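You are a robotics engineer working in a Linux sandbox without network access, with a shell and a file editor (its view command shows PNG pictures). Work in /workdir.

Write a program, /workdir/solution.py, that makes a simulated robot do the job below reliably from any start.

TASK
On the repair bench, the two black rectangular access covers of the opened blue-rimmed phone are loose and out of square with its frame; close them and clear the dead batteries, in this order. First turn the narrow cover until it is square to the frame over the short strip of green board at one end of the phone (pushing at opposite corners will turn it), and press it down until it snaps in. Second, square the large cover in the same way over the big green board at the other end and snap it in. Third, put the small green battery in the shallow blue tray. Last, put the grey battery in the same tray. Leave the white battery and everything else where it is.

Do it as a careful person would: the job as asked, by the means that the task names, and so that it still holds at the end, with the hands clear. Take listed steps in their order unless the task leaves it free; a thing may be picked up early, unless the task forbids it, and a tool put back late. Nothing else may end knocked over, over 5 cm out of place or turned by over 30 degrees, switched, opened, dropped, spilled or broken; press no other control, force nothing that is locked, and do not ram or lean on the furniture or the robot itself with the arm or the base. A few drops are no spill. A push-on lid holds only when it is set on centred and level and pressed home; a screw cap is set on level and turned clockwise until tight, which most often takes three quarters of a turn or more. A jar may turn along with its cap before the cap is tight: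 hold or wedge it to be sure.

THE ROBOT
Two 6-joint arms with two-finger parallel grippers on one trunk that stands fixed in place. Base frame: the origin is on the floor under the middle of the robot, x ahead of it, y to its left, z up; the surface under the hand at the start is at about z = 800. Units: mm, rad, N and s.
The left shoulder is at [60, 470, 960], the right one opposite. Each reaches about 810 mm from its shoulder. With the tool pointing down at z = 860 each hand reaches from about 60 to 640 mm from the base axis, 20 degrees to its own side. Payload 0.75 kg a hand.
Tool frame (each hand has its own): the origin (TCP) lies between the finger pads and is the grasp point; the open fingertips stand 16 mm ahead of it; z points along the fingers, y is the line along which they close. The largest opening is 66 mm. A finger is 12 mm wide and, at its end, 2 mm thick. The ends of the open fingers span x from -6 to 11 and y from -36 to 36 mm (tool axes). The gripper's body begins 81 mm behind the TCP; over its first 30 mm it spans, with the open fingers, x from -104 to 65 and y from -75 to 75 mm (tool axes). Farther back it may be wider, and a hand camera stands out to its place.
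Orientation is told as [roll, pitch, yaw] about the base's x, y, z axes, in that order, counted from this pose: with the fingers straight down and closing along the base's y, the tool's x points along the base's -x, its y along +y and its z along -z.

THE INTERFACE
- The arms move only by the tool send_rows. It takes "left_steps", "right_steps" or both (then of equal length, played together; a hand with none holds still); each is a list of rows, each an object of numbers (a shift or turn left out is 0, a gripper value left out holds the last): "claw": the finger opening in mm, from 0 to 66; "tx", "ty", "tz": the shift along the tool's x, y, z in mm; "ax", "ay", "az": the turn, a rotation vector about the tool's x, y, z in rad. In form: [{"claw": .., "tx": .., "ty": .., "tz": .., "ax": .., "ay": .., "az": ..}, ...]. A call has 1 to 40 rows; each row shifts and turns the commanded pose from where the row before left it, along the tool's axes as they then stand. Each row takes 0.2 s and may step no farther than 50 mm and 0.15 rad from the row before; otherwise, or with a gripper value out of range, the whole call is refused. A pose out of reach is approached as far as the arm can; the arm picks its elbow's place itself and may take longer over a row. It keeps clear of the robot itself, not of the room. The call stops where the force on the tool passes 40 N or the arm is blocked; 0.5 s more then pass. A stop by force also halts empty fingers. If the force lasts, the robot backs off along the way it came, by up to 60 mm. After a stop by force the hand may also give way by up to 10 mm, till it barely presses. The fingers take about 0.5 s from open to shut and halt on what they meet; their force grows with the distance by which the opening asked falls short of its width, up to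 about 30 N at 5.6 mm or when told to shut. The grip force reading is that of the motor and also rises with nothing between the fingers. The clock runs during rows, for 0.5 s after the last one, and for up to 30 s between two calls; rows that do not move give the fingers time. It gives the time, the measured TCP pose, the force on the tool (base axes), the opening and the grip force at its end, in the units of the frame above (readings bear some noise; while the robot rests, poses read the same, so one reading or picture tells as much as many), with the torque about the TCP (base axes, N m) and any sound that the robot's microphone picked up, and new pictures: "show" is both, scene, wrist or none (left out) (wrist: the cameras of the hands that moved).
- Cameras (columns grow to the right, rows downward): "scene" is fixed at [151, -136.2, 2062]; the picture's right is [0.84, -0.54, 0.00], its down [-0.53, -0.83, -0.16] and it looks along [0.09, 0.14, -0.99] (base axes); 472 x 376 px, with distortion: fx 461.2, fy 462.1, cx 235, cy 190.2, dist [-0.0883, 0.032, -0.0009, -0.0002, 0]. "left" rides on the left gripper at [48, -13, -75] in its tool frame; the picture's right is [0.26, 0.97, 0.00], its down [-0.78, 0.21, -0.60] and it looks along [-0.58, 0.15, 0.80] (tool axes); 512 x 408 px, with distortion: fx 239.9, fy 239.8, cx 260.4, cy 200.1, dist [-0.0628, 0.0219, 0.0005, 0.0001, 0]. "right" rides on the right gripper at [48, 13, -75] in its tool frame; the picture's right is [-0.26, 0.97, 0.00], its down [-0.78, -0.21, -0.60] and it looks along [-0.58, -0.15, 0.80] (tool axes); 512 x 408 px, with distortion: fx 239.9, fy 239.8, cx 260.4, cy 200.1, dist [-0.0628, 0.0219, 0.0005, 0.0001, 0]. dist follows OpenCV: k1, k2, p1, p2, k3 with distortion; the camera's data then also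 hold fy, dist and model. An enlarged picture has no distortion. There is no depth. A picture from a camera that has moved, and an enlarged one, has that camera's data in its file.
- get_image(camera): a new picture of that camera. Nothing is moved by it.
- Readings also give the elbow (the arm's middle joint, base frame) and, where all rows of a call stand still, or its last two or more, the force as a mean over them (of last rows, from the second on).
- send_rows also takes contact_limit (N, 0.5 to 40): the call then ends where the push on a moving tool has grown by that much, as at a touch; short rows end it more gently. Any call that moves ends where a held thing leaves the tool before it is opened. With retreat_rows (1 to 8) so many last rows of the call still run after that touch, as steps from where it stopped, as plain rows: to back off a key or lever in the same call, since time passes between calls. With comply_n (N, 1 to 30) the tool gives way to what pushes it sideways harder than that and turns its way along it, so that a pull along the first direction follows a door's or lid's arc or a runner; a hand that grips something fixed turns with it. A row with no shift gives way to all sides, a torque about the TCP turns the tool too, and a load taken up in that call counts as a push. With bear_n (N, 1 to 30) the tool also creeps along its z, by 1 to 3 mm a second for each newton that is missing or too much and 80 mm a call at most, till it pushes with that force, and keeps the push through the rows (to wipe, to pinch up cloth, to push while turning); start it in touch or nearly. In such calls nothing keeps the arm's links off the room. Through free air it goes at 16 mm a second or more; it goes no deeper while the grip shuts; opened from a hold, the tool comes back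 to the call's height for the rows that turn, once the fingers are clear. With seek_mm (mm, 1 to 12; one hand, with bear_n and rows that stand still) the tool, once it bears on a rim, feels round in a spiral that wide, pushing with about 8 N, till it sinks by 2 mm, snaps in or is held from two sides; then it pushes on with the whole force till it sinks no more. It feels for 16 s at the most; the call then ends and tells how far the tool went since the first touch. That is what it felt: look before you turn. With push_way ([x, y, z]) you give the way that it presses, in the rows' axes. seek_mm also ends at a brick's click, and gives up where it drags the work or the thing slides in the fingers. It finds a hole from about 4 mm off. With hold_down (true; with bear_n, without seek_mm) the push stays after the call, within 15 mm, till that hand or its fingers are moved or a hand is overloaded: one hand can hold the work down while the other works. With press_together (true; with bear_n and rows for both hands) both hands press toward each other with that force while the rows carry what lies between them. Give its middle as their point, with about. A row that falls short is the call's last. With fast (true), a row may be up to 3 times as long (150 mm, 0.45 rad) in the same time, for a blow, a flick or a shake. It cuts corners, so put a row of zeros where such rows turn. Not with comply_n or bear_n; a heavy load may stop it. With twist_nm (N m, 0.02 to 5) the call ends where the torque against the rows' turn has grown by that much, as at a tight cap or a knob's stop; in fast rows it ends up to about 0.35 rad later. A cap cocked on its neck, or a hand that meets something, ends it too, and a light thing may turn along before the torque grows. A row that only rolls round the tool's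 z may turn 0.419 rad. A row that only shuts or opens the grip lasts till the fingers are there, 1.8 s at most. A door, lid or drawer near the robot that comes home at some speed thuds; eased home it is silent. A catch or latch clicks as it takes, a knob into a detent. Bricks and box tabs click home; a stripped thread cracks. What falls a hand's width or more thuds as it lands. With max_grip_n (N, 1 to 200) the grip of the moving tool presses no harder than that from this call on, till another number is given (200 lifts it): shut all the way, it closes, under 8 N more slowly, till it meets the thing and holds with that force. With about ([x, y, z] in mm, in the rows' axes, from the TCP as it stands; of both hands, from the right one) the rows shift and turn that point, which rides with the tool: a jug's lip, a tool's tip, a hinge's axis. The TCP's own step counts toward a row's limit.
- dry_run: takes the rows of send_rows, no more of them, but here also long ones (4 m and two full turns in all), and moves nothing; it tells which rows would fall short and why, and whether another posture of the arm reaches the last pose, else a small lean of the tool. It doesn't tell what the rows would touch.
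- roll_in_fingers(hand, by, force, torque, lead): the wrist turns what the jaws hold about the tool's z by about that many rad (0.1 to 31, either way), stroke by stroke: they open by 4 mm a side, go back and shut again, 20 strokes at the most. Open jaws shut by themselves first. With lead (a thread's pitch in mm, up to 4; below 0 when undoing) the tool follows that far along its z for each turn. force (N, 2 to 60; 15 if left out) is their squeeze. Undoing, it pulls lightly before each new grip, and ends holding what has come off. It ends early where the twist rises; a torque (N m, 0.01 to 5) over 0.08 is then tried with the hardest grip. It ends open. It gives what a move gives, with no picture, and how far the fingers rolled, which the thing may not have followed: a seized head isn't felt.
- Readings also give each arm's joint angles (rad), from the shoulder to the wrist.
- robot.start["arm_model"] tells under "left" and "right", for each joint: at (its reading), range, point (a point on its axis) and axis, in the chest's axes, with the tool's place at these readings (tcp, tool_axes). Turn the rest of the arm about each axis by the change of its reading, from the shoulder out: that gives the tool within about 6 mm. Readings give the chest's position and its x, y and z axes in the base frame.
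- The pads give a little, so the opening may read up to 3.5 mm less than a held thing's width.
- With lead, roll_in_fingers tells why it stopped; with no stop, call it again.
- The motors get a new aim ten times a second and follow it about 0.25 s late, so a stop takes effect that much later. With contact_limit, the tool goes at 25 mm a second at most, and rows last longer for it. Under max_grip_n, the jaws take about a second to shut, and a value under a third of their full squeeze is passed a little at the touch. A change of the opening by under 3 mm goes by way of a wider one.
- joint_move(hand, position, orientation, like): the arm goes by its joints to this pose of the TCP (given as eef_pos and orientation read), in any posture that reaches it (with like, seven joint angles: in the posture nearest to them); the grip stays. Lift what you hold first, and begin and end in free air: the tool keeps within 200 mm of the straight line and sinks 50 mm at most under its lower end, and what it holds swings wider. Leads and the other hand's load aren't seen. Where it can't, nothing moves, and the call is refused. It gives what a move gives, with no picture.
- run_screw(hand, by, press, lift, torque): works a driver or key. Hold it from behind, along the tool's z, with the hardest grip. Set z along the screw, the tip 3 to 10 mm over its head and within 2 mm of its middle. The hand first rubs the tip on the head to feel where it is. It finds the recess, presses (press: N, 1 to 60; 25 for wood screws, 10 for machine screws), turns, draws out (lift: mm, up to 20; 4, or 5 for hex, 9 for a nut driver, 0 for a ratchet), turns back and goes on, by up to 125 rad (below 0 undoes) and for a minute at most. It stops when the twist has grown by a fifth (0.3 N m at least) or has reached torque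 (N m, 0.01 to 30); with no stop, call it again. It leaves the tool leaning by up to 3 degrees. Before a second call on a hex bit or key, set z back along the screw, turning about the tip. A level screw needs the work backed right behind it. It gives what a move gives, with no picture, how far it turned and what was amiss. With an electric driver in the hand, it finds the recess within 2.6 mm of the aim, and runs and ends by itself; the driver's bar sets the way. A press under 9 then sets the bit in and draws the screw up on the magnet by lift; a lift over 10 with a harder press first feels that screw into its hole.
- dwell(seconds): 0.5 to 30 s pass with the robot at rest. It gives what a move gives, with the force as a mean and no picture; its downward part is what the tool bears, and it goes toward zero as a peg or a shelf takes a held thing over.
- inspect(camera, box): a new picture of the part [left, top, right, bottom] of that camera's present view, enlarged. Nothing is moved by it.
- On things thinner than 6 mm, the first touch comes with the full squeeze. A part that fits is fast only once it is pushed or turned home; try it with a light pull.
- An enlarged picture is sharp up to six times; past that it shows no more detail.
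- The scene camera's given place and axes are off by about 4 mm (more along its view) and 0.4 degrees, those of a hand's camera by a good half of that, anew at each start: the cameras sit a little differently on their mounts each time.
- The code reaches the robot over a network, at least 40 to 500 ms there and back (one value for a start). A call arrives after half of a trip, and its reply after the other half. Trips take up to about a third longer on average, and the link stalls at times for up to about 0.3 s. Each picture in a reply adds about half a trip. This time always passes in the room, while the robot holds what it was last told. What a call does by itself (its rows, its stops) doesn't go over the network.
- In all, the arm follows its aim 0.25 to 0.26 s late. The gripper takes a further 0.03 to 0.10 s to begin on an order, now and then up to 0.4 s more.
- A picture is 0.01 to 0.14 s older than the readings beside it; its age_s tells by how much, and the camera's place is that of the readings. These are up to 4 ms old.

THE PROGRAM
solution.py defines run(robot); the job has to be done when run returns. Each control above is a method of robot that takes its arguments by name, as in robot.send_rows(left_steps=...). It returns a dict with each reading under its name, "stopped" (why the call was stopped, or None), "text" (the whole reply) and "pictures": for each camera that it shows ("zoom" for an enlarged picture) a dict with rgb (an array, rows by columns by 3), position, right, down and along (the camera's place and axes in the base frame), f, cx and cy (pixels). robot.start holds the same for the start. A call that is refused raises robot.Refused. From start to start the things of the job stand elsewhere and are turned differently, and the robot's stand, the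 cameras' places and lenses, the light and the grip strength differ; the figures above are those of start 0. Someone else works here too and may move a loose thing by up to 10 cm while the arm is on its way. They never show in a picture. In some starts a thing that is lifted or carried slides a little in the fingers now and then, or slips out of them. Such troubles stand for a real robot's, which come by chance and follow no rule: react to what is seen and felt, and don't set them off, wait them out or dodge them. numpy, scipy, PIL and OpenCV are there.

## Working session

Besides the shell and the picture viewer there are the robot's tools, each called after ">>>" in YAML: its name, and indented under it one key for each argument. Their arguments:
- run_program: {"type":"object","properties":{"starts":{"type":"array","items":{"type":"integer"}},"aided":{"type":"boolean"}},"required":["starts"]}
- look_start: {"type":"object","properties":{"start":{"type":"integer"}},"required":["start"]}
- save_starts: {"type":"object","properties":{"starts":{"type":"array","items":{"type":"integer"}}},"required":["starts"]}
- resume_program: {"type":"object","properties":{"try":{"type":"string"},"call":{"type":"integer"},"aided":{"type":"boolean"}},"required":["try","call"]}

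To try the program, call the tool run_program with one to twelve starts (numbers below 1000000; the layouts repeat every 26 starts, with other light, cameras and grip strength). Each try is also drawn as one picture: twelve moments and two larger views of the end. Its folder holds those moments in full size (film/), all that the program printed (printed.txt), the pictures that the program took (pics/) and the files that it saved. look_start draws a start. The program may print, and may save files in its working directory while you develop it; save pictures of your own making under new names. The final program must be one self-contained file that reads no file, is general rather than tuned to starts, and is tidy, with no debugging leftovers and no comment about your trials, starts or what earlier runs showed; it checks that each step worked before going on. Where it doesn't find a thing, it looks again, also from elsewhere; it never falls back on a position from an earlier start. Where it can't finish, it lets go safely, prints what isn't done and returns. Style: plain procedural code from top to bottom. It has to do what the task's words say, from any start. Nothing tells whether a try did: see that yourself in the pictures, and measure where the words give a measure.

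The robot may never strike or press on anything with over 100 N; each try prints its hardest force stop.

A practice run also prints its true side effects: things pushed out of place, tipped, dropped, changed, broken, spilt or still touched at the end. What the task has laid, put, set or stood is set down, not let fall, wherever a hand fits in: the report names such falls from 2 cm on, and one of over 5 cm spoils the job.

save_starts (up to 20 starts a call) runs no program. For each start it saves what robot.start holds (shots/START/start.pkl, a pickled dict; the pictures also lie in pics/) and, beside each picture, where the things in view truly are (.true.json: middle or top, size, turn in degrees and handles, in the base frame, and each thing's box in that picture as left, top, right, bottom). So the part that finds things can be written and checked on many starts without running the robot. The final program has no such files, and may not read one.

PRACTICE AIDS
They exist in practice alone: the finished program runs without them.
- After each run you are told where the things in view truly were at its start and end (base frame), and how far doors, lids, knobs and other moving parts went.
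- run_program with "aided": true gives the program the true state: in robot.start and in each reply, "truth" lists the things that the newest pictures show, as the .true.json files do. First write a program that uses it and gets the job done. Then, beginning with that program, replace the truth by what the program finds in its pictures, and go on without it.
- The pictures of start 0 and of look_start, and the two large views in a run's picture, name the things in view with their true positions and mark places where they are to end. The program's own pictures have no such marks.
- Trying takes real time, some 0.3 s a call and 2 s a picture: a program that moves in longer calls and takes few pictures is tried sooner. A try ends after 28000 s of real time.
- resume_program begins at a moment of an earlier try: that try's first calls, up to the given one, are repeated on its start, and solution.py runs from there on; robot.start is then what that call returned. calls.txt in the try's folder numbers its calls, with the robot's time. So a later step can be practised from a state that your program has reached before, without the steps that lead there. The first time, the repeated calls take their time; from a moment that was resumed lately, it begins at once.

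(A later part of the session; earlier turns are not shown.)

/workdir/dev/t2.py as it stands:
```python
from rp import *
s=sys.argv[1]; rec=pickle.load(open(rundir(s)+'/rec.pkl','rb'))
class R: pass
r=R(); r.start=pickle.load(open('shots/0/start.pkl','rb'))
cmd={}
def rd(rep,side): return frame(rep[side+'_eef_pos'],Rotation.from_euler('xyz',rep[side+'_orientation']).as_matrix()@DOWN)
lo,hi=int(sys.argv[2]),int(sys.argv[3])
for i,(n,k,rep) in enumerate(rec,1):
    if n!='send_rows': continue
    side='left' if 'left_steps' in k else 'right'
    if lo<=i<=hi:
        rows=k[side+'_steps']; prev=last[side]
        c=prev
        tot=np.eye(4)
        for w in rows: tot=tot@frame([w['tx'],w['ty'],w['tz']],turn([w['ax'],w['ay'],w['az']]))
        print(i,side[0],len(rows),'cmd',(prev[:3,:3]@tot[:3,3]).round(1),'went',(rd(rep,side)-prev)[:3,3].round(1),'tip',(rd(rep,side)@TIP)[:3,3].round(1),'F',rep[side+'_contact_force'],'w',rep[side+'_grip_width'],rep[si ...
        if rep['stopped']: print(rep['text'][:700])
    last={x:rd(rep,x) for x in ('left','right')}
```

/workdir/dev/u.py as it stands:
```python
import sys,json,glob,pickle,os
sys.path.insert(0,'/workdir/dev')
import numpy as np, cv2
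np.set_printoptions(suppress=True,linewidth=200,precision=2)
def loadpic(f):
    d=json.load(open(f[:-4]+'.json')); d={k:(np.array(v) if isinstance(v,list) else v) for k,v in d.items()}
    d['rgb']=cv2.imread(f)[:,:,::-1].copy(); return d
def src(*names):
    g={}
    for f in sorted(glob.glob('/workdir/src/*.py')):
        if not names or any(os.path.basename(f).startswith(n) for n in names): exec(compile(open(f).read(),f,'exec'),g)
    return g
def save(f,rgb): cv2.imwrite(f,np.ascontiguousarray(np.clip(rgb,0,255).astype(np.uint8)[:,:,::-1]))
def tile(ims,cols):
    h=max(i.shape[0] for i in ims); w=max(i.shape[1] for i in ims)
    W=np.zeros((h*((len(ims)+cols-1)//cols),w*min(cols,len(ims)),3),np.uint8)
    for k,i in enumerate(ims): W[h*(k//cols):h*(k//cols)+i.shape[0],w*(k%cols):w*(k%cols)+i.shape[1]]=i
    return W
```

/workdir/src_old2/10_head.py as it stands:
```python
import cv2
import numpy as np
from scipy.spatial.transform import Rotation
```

```bash
cd /workdir; dev/lg 331 33 300 | cut -c1-132 | sed 's/(any[^)]*)/(any)/g; s/ base .*//' | head -120
```

```text
 37 r z851.2 phone 0.95/0.64/0.07 narro 1.00/1/0.00 rel [0.2 -0.2 0 -0.7]
 39 r z819.5 phone 0.89/0.63/0.10 narro 1.00/1/0.00 rel [0.2 -0.2 0 -0.7]
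 arrive x1 [-0.8 0.4 0.5] z807.8
 press 6 41
 HEARD 42 snap
 45 r z863.2 phone 0.95/0.65/0.08 narro 1.00/1/0.00 rel [0.4 -0.2 0 -0.7]
== large cover 45 t 106.8
 47 r z860.3 phone 1.00/0.62/0.07 large 0.95/1/0.00 rel [16.4 7.6 3.4 0 0 66.5]
plan right [0 -20.6 0 ] [47.2 0 ] [540 574]
 49 r z856.6 phone 0.98/0.20/0.25 large 0.95/1/0.00 rel [16.5 7.3 3.4 0 0 66.5]
 51 r z825.6 phone 1.00/0.26/0.08 large 0.95/1/0.00 rel [16.5 7 3.4 0 0 66.1]
 arrive x1 [-0.5 -0.1 0.3] z810.6
 57 r H z823.5 phone 1.00/0.32/0.25 large 0.95/1/0.00 rel [1.6 0.2 17.1 0.2 -0.2 0.3]
!! SETBACK 63 the right hand was stopped: row 6 (right hand): the held thing left the tool
 recover 66
 arrive x1 [1.1 -0.7 3.1] z862.9
 arrive x1 [0.3 -0.3 0.6] z866.0
== large cover 68 t 160.4
 70 r z857.7 phone 1.00/0.78/0.06 large 0.81/0.82/0.00 rel [-1.3 -1 0 2.2]
plan left [0 34.4 180 ] [47.2 0 ] [547 544]
 73 l z857.5 phone 0.95/0.68/0.09 large 0.91/1/0.00 rel [-1.7 -1.4 0 3.1]
 75 l z822.7 phone 0.97/0.71/0.09 large 0.85/1/0.00 rel [-1.6 -1.3 0 2.9]
 arrive x4 [0.4 1.1 -4.3] z812.2
 84 l H z813.6 phone 0.90/0.49/0.09 large 0.78/1/0.00 rel [-5.8 1.7 5.1 1.1 0.7 1.4]
 arrive x6 [-0 1.5 -3 ] z812.7
 91 l H z809.3 phone 1.00/0.49/0.07 large 0.78/1/0.00 rel [-5.2 0.8 0.8 0.4 0.5 0.1]
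 arrive x6 [0 0.2 -1.7] z812.7
 98 l H z811.0 phone 0.96/0.55/0.07 large 0.76/1/0.00 rel [-6.1 1.2 2.5 0 -0.2 0.4]
 arrive x6 [-0 0.7 -3.5] z812.7
 105 l H z809.0 phone 0.97/0.50/0.08 large 0.76/1/0.00 rel [-5 0.6 0.5 0.1 0.2 -0.1]
 arrive x6 [-1.1 0.3 -0.4] z812.7
 112 l H z812.2 phone 0.88/0.51/0.08 large 0.76/1/0.00 rel [-6.2 0.3 3.8 0.3 0 0.5]
 arrive x6 [-0.9 0.4 -3.3] z812.7
 119 l H z809.3 phone 0.99/0.53/0.08 large 0.76/1/0.00 rel [-5 0.5 0.8 0.1 0.3 -0.1]
 arrive x6 [0.1 0.7 -3.1] z812.7
 126 l H z809.3 phone 0.98/0.54/0.08 large 0.76/1/0.00 rel [-5 0.5 0.9 0.4 0.1 -0.1]
 arrive x6 [-0 1.4 -3.2] z812.6
 133 l H z809.5 phone 0.95/0.47/0.09 large 0.77/1/0.00 rel [-4.9 0 1 0.5 0.3 0.2]
 arrive x6 [-0.6 0.8 -2.9] z812.6
 140 l H z808.3 phone 0.87/0.59/0.08 large 0.64/1/0.00 rel [-4.8 0.6 0 -0.1 3.2 -0.8]
 arrive x6 [0.8 0.3 -2.6] z812.6
 147 l H z809.7 phone 0.82/0.55/0.08 large 0.77/1/0.00 rel [-4.9 0.6 1.3 0.3 0.1 0 ]
 152 l z845.2 (any) phone 0.66/0.67/0.08 large 0.99/1/0.00 rel [-3.3 -0.3 0.5 -0.4 5.7 1.2]
 154 l z830.1 phone 0.87/0.61/0.09 large 1.00/1/0.00 rel [-4 -0.5 2.5 -0.1 6 1.2]
!! SETBACK 154 the large cover does not lie in the frame
== large cover 155 t 376.7
 158 r z856.7 phone 0.95/0.64/0.07 large 0.77/0.54/0.00 rel [-5 -1 3.4 0 0 0.4]
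plan left [0 34.4 180 ] [47.2 0 ] [560 562]
 162 l z863.7 phone 0.84/0.61/0.08 large 0.99/1/0.00 rel [-3.9 -0.5 2 -1 5.8 1 ]
 164 l z830.3 phone 0.88/0.61/0.10 large 0.99/1/0.00 rel [-4.1 -0.5 2.7 -0.2 6.2 1.1]
 arrive x1 [1 0.2 -0.7] z811.5
 170 l H z814.3 phone 0.93/0.54/0.08 large 0.97/1/0.00 rel [-3.1 3.1 6.1 1.8 -0.3 -1.3]
 arrive x1 [0.4 0.2 -0.9] z812.6
 172 l H z811.7 phone 0.97/0.35/0.09 large 0.97/1/0.00 rel [0.2 0.4 3.6 0.4 -0.3 0 ]
 177 l z845.5 phone 0.95/0.59/0.08 large 0.94/1/0.00 rel [0.7 -0.6 0 0.1]
 179 l z821.9 phone 0.88/0.71/0.08 large 0.88/1/0.00 rel [0.8 -0.5 0 0.2]
 HEARD 181 snap
 arrive x1 [0.6 -0.1 -1.2] z812.0
 press 6 181
 185 l z851.2 phone 0.95/0.57/0.08 large 0.98/1/0.00 rel [0.4 -0.5 0 0 ]
== green battery 185 t 447.8
 187 l z842.6 green 1.00/1/0.06 [292.5 13.9 800 0 0 141.2]
plan left [0 0 180] [38.5 90 ] [524 501]
 190 l z848.2 green 1.00/1/0.02 [292.9 14.3 800 0 0 141.4]
 192 l z814.0 green 1.00/0.97/0.04 [292.4 14.7 800 0 0 141.2]
 arrive x4 [0.5 0.4 0.8] z800.5
 201 l H z815.1 (any) tray - rel [1.5 39.5 14 -1 -0.1 89.5]
!! SETBACK 201 lost sight of the green battery
== green battery 205 t 495.2
 207 l z853.1 (any) tray 1.00/0.60/0.03 green 1.00/1/0.03 rel [6.6 -4.1 3.7 0 0 91.2]
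== grey battery 207 t 496.6
 209 l z858.4 grey 0.99/1/0.07 [341.3 295.6 800 0 0 139.6]
plan left [0 0 90] [22 90] [341 480]
 211 l z852.1 grey 0.84/0.95/0.07 [338.7 293.6 800 0 0 139.6]
 213 l z816.9 grey 0.85/1/0.06 [338.1 293.6 800 0 0 139.2]
 arrive x4 [-0.2 1 1.6] z800.5
!! SETBACK 221 the left hand was stopped: row 11 (left hand): the held thing left the tool
 recover 224
 arrive x1 [-0.4 2.6 4.4] z868.6
 arrive x1 [0.1 -0.3 1.2] z873.0
== grey battery 226 t 545.6
 228 l z863.9 tray 1.00/0.61/0.25 grey 0.95/1/0.04 rel [79.7 71 8.3 11.6 2.8 79.5]
plan left [0 0 90] [22 90] [406 482]
 230 l z857.6 tray 0.98/0.66/0.06 grey 0.79/0.95/0.04 rel [82.3 69.8 9.7 12.7 1.8 79 ]
 232 l z824.7 tray 1.00/0.52/0.05 grey 0.78/1/0.05 rel [83 69.5 9.4 12.5 1.5 78.8]
 arrive x2 [-0.3 0.4 -0.2] z809.9
!! SETBACK 238 the left hand was stopped: row 9 (left hand): the held thing left the tool
 recover 241
 arrive x1 [-0.1 2.6 5.3] z866.7
 arrive x1 [-0.7 0.3 -0.6] z872.0
== grey battery 243 t 590.7
 245 l z864.2 tray 1.00/0.56/0.03 grey 0.89/0.97/0.05 rel [53.6 49.4 13 0 0 84.5]
plan left [0 0 90] [22 90] [435 481]
 247 l z859.6 tray 0.96/0.60/0.07 grey 0.66/1/0.05 rel [54.2 50.2 13 0 0 85 ]
 249 l z828.6 tray 0.91/0.57/0.07 grey 0.73/1/0.05 rel [54.5 50 13 0 0 85 ]
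 arrive x4 [0.9 -0.6 0.7] z813.5
 width 3.6 61.000000000000014
!! SETBACK 255 the grey battery is not in the fingers
== grey battery 259 t 631.1
 261 l z862.0 tray 0.95/0.59/0.25 grey - rel [53.5 47.5 3 0 0 85 ]
 263 l z933.2 tray 0.97/0.62/0.03 grey - rel [53.5 47.5 3 0 0 85 ]
survey 265 (any) (any) (any) (any) [([479.3, -92.4, -19.6]), ([427.7, 11
 267 l z861.6 tray 0.97/0.58/0.02 grey - rel [58.5 43.1 3 0 0 88 ]
 269 l z933.5 tray 0.97/0.62/0.04 grey - rel [58.5 43.1 3 0 0 88 ]
survey 272 (any) (any) (any) (any) [([480.2, -98.9, -19.9]), ([433
 275 l z862.4 tray 0.95/0.57/0.03 grey - rel [59.3 44.3 3 0 0 91.4]
 277 l z934.5 tray 0.97/0.63/0.03 grey - rel [59.3 44.3 3 0 0 91.4]
survey 279 (any) (any) (any) (any) [([496.2, -78.1, -
 282 r z858.8 (any) grey - [493.8 -97.7 800 0 0 164.1]
 284 r z931.6 (any) grey - [493.8 -97.7 800 0 0 164.1]
!! SETBACK 284 cannot find the grey battery or the tray
== grey battery 284 t 709.6
 286 r z858.8 (any) grey - [493.8 -97.7 800 0 0 164.1]
 288 r z930.5 (any) grey - [493.8 -97.7 800 0 0 164.1]
survey 290 (any) (any) (any) (any) [([479.4, -92.4, -19.6]), ([427.7, 11
 292 r z860.3 (any) grey - [493.8 -97.7 800 0 0 164.1]
 294 r z932.0 (any) grey - [493.8 -97.7 800 0 0 164.1]
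survey 296 (any) (any) (any) (any) [([479.9, -98.9, -19.
 298 r z856.1 (any) grey - [740.2 -217.9 800 0 0 -92.1]
 300 r z927.7 (any) grey - [740.2 -217.9 800 0 0 -92.1]
```

View /workdir/runs/027_start331/film.png

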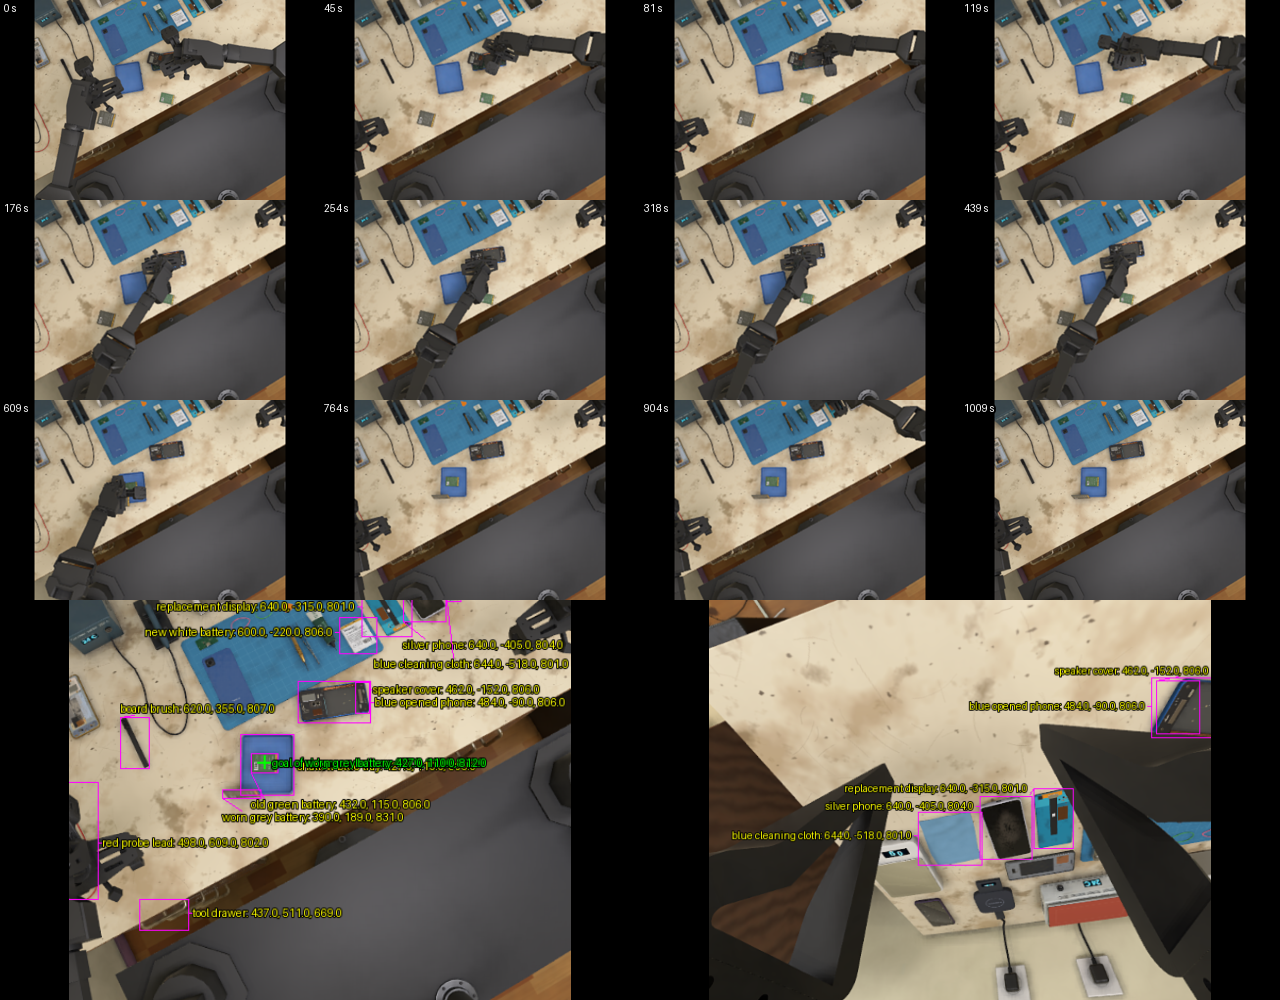

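```bash
cd /workdir && python3 dev/t2.py 331 74 83 | cut -c1-150; python3 dev/t2.py 331 184 200 | cut -c1-150; E='s/x/x/' W=220 dev/lg 331 70 213 | grep err | sed 's/(any[^)]*)//; s/\(phone\|green\|tray\|grey\).*err/err/' | paste - - -; python3 dev/rp.py 331:75 331:84 331:201 331:247
```

```text
74 l 5 cmd [ -7.6   4.4 -39.7] went [ -5.1   1.7 -34.9] tip [452.3 -35.7 824.6] F [1.2, -2.7, 5.0] w 66.0 0.1 t 178.8
76 l 4 cmd [0. 0. 0.] went [-0.6  0.1 -1.3] tip [451.7 -35.6 823.3] F [0.2, 0.5, 5.1] w 66.0 0.0 t 181.4
77 l 9 cmd [  0.3  -1.  -13.8] went [  0.7  -1.2 -13.1] tip [452.4 -37.  810.2] F [-3.2, 6.2, 4.4] w 66.0 0.0 t 184.3
78 l 9 cmd [-0.3 -0.2  0.5] went [ 0.3 -0.2  0.5] tip [452.7 -37.2 810.7] F [1.5, -0.2, 5.3] w 66.0 0.0 t 187.0
79 l 9 cmd [-0.5 -0.2  0.5] went [-1.3  1.4 -2. ] tip [451.4 -35.8 808.7] F [-8.7, 16.6, 3.5] w 66.0 0.1 t 189.9
80 l 9 cmd [-0.2 -0.6  1.2] went [ 0.  -1.   1.2] tip [451.4 -36.8 809.9] F [-6.3, 12.4, 3.8] w 66.0 0.0 t 192.6
81 l 4 cmd [0. 0. 0.] went [ 0.2 -1.  -0.3] tip [451.6 -38.  809.6] F [-1.0, 2.0, 4.5] w 57.6 32.5 t 199.2
82 l 4 cmd [ 4.1 -7.4 38.9] went [ 1.8 -2.1  8.8] tip [453.4 -40.  818.4] F [8.9, -15.2, -10.0] w 57.6 32.9 t 200.9
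83 l 4 cmd [ 4.1  6.5 -5.2] went [ 2.   5.5 -2.7] tip [455.2 -34.8 815.6] F [12.7, -22.4, -8.5] w 57.6 33.3 t 202.7
184 l 4 cmd [ 2.7  2.8 31.9] went [ 0.1  0.4 32. ] tip [498.2 -52.4 854.2] F [0.4, -0.9, -8.6] w 65.7 0.0 t 447.8
186 l 36 cmd [-201.8   60.9  -15. ] went [-197.6   59.9   -8.4] tip [287.5  13.1 839.9] F [9.6, -19.3, -3.4] w 65.7 0.0 t 457.1
188 l 2 cmd [ 4.6 -3.2 15.4] went [ 2.4  0.5 10.9] tip [290.1  13.9 850.8] F [1.0, -1.0, -8.6] w 65.7 0.0 t 460.8
189 l 3 cmd [  6.7   2.2 -29. ] went [ 7.9 -3.1 -5.4] tip [297.1  11.4 845.6] F [-8.0, 17.5, -0.1] w 65.7 0.0 t 462.3
191 l 5 cmd [ -1.5   6.  -39.8] went [ -0.1   3.6 -34.3] tip [296.9  15.1 811.3] F [0.0, -1.6, 5.3] w 65.7 0.2 t 464.8
193 l 4 cmd [0. 0. 0.] went [-0.2  0.6 -1.4] tip [296.7  15.8 809.9] F [0.8, -1.0, 5.0] w 65.7 0.0 t 467.2
194 l 9 cmd [ -2.3  -0.4 -14.2] went [ -0.1  -0.2 -11.5] tip [296.4  15.4 798.4] F [2.5, -2.5, 11.6] w 65.6 0.0 t 470.0
195 l 9 cmd [-0.1 -0.3 -0.2] went [-0.3 -1.3  0. ] tip [296.1  14.1 798.4] F [0.2, 1.7, 11.3] w 65.7 0.0 t 472.7
196 l 9 cmd [-0.1  0.1 -0.2] went [0.3 0.2 0.1] tip [296.4  14.3 798.5] F [6.0, -8.2, 12.9] w 65.6 0.0 t 475.5
197 l 9 cmd [-0.2  0.1 -0.2] went [-1.6 -0.3 -0.1] tip [294.7  14.  798.4] F [2.7, -3.7, 12.5] w 65.6 0.0 t 478.3
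198 l 4 cmd [0. 0. 0.] went [-0.6 -1.1 -0.1] tip [294.2  12.9 798.3] F [2.2, -6.7, 12.6] w 59.0 32.9 t 480.2
199 l 7 cmd [ 6.4 -7.8 45.4] went [ 4.1 -0.5 15.3] tip [298.5  12.7 813.6] F [0.6, 0.3, -8.3] w 59.0 32.9 t 482.6
200 l 14 cmd [119.2 122.2  -3.5] went [118.1 118.5  -1.3] tip [415.8 130.2 812.3] F [14.3, -16.4, -5.4] w 59.0 33.1 t 486.4
 70 r z857.7 err [-0.8 1.6 -2 ] 	 73 l z857.5 err [2 0.8 2.2] 	 75 l z822.7 err [1.6 1.1 2.2] 
 84 l H z813.6 err [1.5 1.1 2.2] 	 91 l H z809.3 err [1.1 1.3 2.3] 	 98 l H z811.0 err [1 1.2 2.4] 
 105 l H z809.0 err [0.9 1.3 2.4] 	 112 l H z812.2 err [0.8 1.3 2.5] 	 119 l H z809.3 err [0.7 1.3 2.5] 
 126 l H z809.3 err [0.5 1.3 2.6] 	 133 l H z809.5 err [0.5 1.3 2.6] 	 140 l H z808.3 err [-0.9 2 5.8] 
 147 l H z809.7 err [-2.3 2 5.9] 	 152 l z845.2  err [-2.3 2 5.9] 	 154 l z830.1 err [-0.1 1.8 6 ] 
 158 r z856.7 err [-3 1.3 -0.9] 	 162 l z863.7 err [-1.8 1.7 6 ] 	 164 l z830.3 err [0.6 1.5 6.1] 
 170 l H z814.3 err [0.4 2.4 5 ] 	 172 l H z811.7 err [0.4 2.4 5 ] 	 177 l z845.5 err [0.4 2.4 5 ] 
 179 l z821.9 err [0.3 2.2 5.1] 	 185 l z851.2 err [0.4 2.2 5.1] 	 187 l z842.6 err [5.9 -2.2 1.7] 
 190 l z848.2 err [5.9 -2.3 1.7] 	 192 l z814.0 err [6 -2.4 1.7] 	 201 l H z815.1  err [6.1 -2.4 1.7] NOT SEEN
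 207 l z853.1  err [6 -2.4 1.6] 	 209 l z858.4 err [5 -2.9 1 ] 	 211 l z852.1 err [5 -2.8 1 ] 
 213 l z816.9 err [4.9 -2.6 1 ] 		
331:75 True
331:84 True
331:201 False
331:247 True
```

View /workdir/dev/m.png

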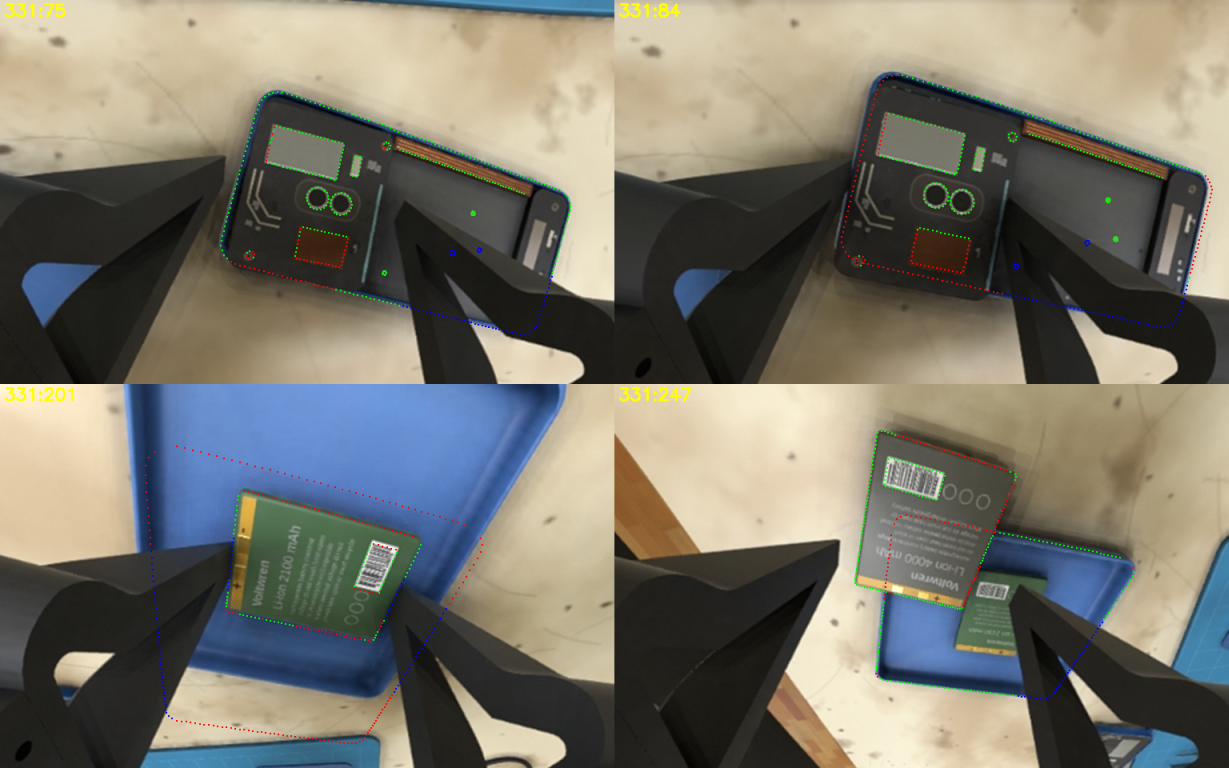

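```bash
cd /workdir && wc -l src/*.py && cat src/10_head.py src/20_motion.py
```

```text
    7 src/10_head.py
  298 src/20_motion.py
   49 src/30_camera.py
   77 src/35_edges.py
   79 src/40_things.py
   98 src/45_fit.py
  225 src/50_look.py
  161 src/60_handle.py
  141 src/70_job.py
 1135 total
import itertools

import cv2
import numpy as np
from numpy.linalg import inv as inverse
from scipy.spatial.transform import Rotation

# ---------------------------------------------------------------- geometry (mm, rad)

DOWN = np.diag([-1.0, 1.0, -1.0])  # tool axes with the fingers straight down


def turn(vector):
    return Rotation.from_rotvec(vector).as_matrix()


def turn_of(matrix):
    return Rotation.from_matrix(matrix).as_rotvec()


def about_z(angle):
    return turn([0.0, 0.0, angle])


def frame(place, axes=np.eye(3)):
    pose = np.eye(4)
    pose[:3, :3], pose[:3, 3] = axes, place
    return pose


def apply(pose, points):
    return np.asarray(points, float) @ pose[:3, :3].T + pose[:3, 3]


def raised(pose, height):
    return frame(pose[:3, 3] + [0, 0, height], pose[:3, :3])


def at_height(pose, z):
    return raised(pose, z - pose[2, 3])


def yaw_of(pose):
    """The turn about z, told by the y axis: for a hand that is the line along which it closes."""
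    return np.arctan2(-pose[0, 1], pose[1, 1])


def tilt_of(pose):
    return np.arccos(min(1.0, abs(pose[2, 2])))


def levelled(pose):
    return frame(pose[:3, 3], about_z(yaw_of(pose)))


def wrap(angle):
    return (angle + np.pi) % (2 * np.pi) - np.pi


def pointing_down(place, yaw, lean=0.0):
    """A pose of the fingertips; they lean about the line along which they close."""
    return frame(place, about_z(yaw) @ DOWN @ turn([0.0, lean, 0.0]))


# ---------------------------------------------------------------- arms

JOINTS = [0, 1, 3, 4, 5, 6]
# How far each joint trails its command while it turns up or down; refined while moving.
LAG_UP = np.array([2.0, 12.0, 7.0, 2.0, 5.0, 4.0]) / 1000
LAG_DOWN = np.array([-2.0, -28.0, -12.0, -4.0, -3.0, -3.0]) / 1000
STIFFNESS = np.array([43.0, 265.0, 227.0, 10.0, 37.0, 10.0])  # N m / rad
# The fingertips' frame has the tool's axes and lies midway between the two tip edges.
TIP = frame([3.2, 0.0, 16.2])
WIDE = 66.0  # the largest opening
EASY_REACH, WORK_REACH, LONG_REACH = 570.0, 585.0, 592.0  # from the shoulder to the wrist


def forward(arm, angles):
    """Tool pose and Jacobian at these six joint angles."""
    pose, axes, points = frame(arm["chest"]), [], []
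    for axis, point, spin in zip(arm["axes"], arm["points"], turn(arm["axes"] * (angles - arm["at"])[:, None])):
        axes.append(pose[:3, :3] @ axis)
        points.append(apply(pose, point))
        pose = pose @ frame(point - spin @ point, spin)
    pose = pose @ arm["tool"]
    axes = np.array(axes)
    return pose, np.hstack([np.cross(axes, pose[:3, 3] - points), axes]).T


def tip_slopes(arm, angles):
    """How far the fingertips go in x, y and z as each joint turns."""
    pose, jacobian = forward(arm, angles)
    return jacobian[:3] + np.cross(jacobian[3:].T, pose[:3, :3] @ arm["tip"][:3, 3]).T


def solve(arm, pose, angles):
    """Joint angles near `angles` that put the tool at `pose`, or None."""
    angles = np.array(angles, float)
    for _ in range(20):
        now, jacobian = forward(arm, angles)
        miss = np.r_[pose[:3, 3] - now[:3, 3], turn_of(pose[:3, :3] @ now[:3, :3].T)]
        step = np.linalg.lstsq(jacobian, miss, rcond=None)[0]
        if np.abs(step).max() < 1e-5:
            return angles
        angles += step * min(1.0, 0.4 / np.abs(step).max())
    return None


def within_range(arm, angles, margin):
    return angles is not None and np.all((angles > arm["range"][:, 0] + margin) & (angles < arm["range"][:, 1] - margin))


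def bearing(arm, place):
    """Distance and direction of a place from the shoulder, seen from above."""
    way = place[:2] - arm["shoulder"][:2]
    return np.linalg.norm(way), np.arctan2(way[1], way[0])


def stretch(arm, pose):
    """How far the wrist is from the shoulder with the tool at this pose."""
    return np.linalg.norm(apply(pose, arm["wrist"]) - arm["shoulder"])


def drawn_in(arm, pose, limit):
    """The tool pose moved level toward the shoulder, as far as it takes to keep the stretch under `limit`."""
    way = apply(pose, arm["wrist"]) - arm["shoulder"]
    excess = max(0.0, 1 - np.sqrt(max(limit ** 2 - way[2] ** 2, 1e4)) / np.hypot(way[0], way[1]))
    return frame(pose[:3, 3] - excess * way * [1, 1, 0], pose[:3, :3])


def within_reach(arm, tips):
    """A pose of the fingertips, drawn in if the arm would have to stretch for it."""
    pose = reading_for(arm, tips)
    return frame(tips[:3, 3] + (drawn_in(arm, pose, EASY_REACH) - pose)[:3, 3], tips[:3, :3])


def posture(arm, tips):
    """The joint angles for a pose of the fingertips, or None if they are out of range."""
    pose = reading_for(arm, tips)
    home = frame(arm["chest"]) @ arm["tool"]
    swing = bearing(arm, apply(pose, arm["wrist"]))[1] - bearing(arm, home[:3, 3])[1]
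    roll = yaw_of(pose) - yaw_of(home) - swing
    rough = [arm["at"][0] + swing * arm["axes"][0, 2], 0.6, 1.4, 0.0, 1.1, arm["at"][5] + roll * arm["axes"][5, 2]]
    angles = solve(arm, pose, rough)
    if angles is None:
        return None
    angles[5] = wrap(angles[5])
    return angles if within_range(arm, angles, 0.15) and angles[4] > 0.3 else None


def take_reading(arm, reply):
    side = arm["side"]
    axes = Rotation.from_euler("xyz", reply[side + "_orientation"]).as_matrix() @ DOWN
    arm["read"] = frame(reply[side + "_eef_pos"], axes)
    rough = np.array(reply[side + "_joint angles"])[JOINTS]
    exact = solve(arm, arm["read"], rough)
    arm["angles"] = rough if exact is None else exact
    arm["width"] = reply[side + "_grip_width"]
    arm["snaps"] += str(reply.get("heard")).count("snap") - str(reply.get("heard")).count("pop")


def make_arm(robot, side):
    model, chest = robot.start["arm_model"][side], np.array(robot.start["chest position"])
    axes, points = np.array(model["axis"])[JOINTS], np.array(model["point"])[JOINTS]
    tool = frame(model["tcp"], turn(turn_of(np.array(model["tool_axes"]).T)))
    arm = {
        "robot": robot, "side": side, "chest": chest, "tool": tool, "points": points,
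        "axes": axes / np.linalg.norm(axes, axis=1, keepdims=True),
        "at": np.array(model["at"])[JOINTS], "range": np.array(model["range"])[JOINTS],
        "shoulder": chest + points[1], "wrist": apply(inverse(tool), points[4]),
        "lag_up": LAG_UP.copy(), "lag_down": LAG_DOWN.copy(),
        "tip": TIP, "shift": np.zeros(3), "spin": np.eye(3),  # the arm's error, at the wrist
        "seen at": np.full(6, np.inf),  # the joint angles at which that error was last measured
        "stopped": False,
        "snaps": 0,  # covers heard to snap in, less those heard to pop out
    }
    take_reading(arm, robot.start)
    arm["command"], arm["aim"] = arm["read"], arm["angles"]
    return arm


def true_pose(arm):
    """Where the fingertips are, by the readings and the arm's error as last seen."""
    wrist = arm["read"] @ frame(arm["wrist"])
    return frame(wrist[:3, 3] + arm["shift"], arm["spin"] @ wrist[:3, :3]) @ frame(-arm["wrist"]) @ arm["tip"]


def wrist_pose(arm, tips):
    return tips @ inverse(arm["tip"]) @ frame(arm["wrist"])


def reading_for(arm, tips):
    wrist = wrist_pose(arm, tips)
    return frame(wrist[:3, 3] - arm["shift"], arm["spin"].T @ wrist[:3, :3]) @ frame(-arm["wrist"])


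def note_error(arm, tips):
    """Work out the arm's error from where the fingertips are seen to be."""
    wrist = wrist_pose(arm, tips)
    arm["shift"] = wrist[:3, 3] - apply(arm["read"], arm["wrist"])
    arm["spin"] = turn(turn_of(wrist[:3, :3] @ arm["read"][:3, :3].T))


def send(arm, path, claw=None):
    """Command these joint angles, one row each."""
    rows = []
    for angles in path:
        step = inverse(arm["command"]) @ forward(arm, angles)[0]
        shift, spin = np.round(step[:3, 3], 1), np.round(turn_of(step[:3, :3]), 3)
        arm["command"], arm["aim"] = arm["command"] @ frame(shift, turn(spin)), angles
        rows.append(dict(zip(("tx", "ty", "tz", "ax", "ay", "az"), map(float, np.r_[shift, spin]))))
        if claw is not None:
            rows[-1]["claw"] = round(float(claw), 1)
    for first in range(0, len(rows), 40):
        reply = arm["robot"].send_rows(**{arm["side"] + "_steps": rows[first:first + 40]})
        take_reading(arm, reply)
        if reply["stopped"]:
            arm["command"], arm["aim"], arm["stopped"] = arm["read"], arm["angles"], True
            raise RuntimeError(f"the {arm['side']} hand was stopped: {reply['stopped']}")


def set_fingers(arm, width):
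    send(arm, [arm["aim"]] * 4, min(width, WIDE))


def route(arm, angles, goal, speed):
    """Joint angles along a straight line to the tool pose `goal`, turning the way that the wrist allows."""
    here = forward(arm, angles)[0]
    short = wrap(yaw_of(goal) - yaw_of(here))
    limit = max(LONG_REACH, stretch(arm, here), stretch(arm, goal)) + 0.01
    for yaw in (short, short - 2 * np.pi * np.sign(short)):
        lean = turn_of((about_z(yaw) @ here[:3, :3]).T @ goal[:3, :3])
        shift = goal[:3, 3] - here[:3, 3]
        count = max(np.linalg.norm(shift) / (0.2 * speed), (abs(yaw) + np.linalg.norm(lean)) / min(0.11, 0.002 * speed))
        path = [angles]
        for share in np.linspace(0, 1, int(count) + 2)[1:]:
            axes = about_z(share * yaw) @ here[:3, :3] @ turn(share * lean)
            path.append(solve(arm, drawn_in(arm, frame(here[:3, 3] + share * shift, axes), limit), path[-1]))
            if not within_range(arm, path[-1], 0.02):
                break
        else:
            return path[1:]
    raise RuntimeError(f"the {arm['side']} hand cannot reach {goal[:3, 3].round()}")


def move(arm, *goals, speed=40.0, claw=None):
    """Take the fingertips through these poses in straight lines, making up for the joints' friction."""
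    angles, lag = arm["angles"], arm["aim"] - arm["angles"]
    path, run = [], np.zeros(6)
    for goal in goals:
        for ahead in route(arm, angles, reading_for(arm, goal), speed):
            run = np.where((ahead - angles) * run > 0, run, 0) + ahead - angles
            new_lag = np.where(run > 0.001, arm["lag_up"], np.where(run < -0.001, arm["lag_down"], lag))
            if np.abs(new_lag - lag).max() > 0.012:
                path.append(angles + lag + 0.8 * (new_lag - lag))
            angles, lag = ahead, new_lag
            path.append(angles + lag)
    send(arm, path, claw)


def arrive(arm, goal, sideways, height, tries=6):
    """Come down on `goal` with every joint turning, again and again until the readings are this close.

    The joints stick and slip, so a small correction is no better than a new approach.
    """
    angles = solve(arm, reading_for(arm, goal), arm["angles"])
    if not within_range(arm, angles, 0.05):
        raise RuntimeError(f"the {arm['side']} hand cannot reach {goal[:3, 3].round()}")
    slopes = tip_slopes(arm, angles)
    swing = np.array([0.012, 0.0, 0.008, 0.0, 0.0, 0.025])
    swing[[1, 3, 4]] = np.linalg.solve(slopes[:, [1, 3, 4]], [0, 0, -9.0] - slopes @ swing)
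    for _ in range(tries):
        lag = np.where(swing > 0, arm["lag_up"], arm["lag_down"])
        back = angles - swing + np.where(swing < 0, arm["lag_up"], arm["lag_down"])
        path = [arm["aim"] + (back - arm["aim"]) * share for share in (0.5, 1, 1)]
        send(arm, path + [angles + lag - swing * share for share in (1, 0.8, 0.6, 0.4, 0.2, 0)])
        miss = 0.3 * np.clip(angles - arm["angles"], -0.006, 0.006)
        arm["lag_up"] = np.clip(arm["lag_up"] + np.where(swing > 0, miss, 0), LAG_UP - 0.012, LAG_UP + 0.012)
        arm["lag_down"] = np.clip(arm["lag_down"] + np.where(swing < 0, miss, 0), LAG_DOWN - 0.012, LAG_DOWN + 0.012)
        now = true_pose(arm)
        off = now[:3, 3] - goal[:3, 3]
        if np.hypot(*off[:2]) < sideways and abs(off[2]) < height and abs(wrap(yaw_of(now) - yaw_of(goal))) < sideways / 50:
            return


def recover_command(arm):
    """A stop leaves the robot's command unknown: work it out from where an approach in free air ends."""
    lags = arm["lag_up"], arm["lag_down"]
    for _ in range(2):
        goal = arm["angles"]
        arrive(arm, true_pose(arm), 0.0, 0.0, tries=1)
        arm["lag_up"], arm["lag_down"] = lags
        arm["aim"] = arm["aim"] + arm["angles"] - goal
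        arm["command"] = forward(arm, arm["aim"])[0]
    arm["stopped"] = False


def bear_down(arm, force):
    """Press straight down with about this force (N) from where the fingertips touch."""
    goal = arm["aim"].copy()
    goal[1:3] = (arm["angles"] + arm["lag_up"])[1:3]
    goal -= force * tip_slopes(arm, arm["angles"])[2] / 1000 / STIFFNESS
    send(arm, [arm["aim"] + (goal - arm["aim"]) * share for share in (0.25, 0.5, 0.75, 1, 1, 1)])
```

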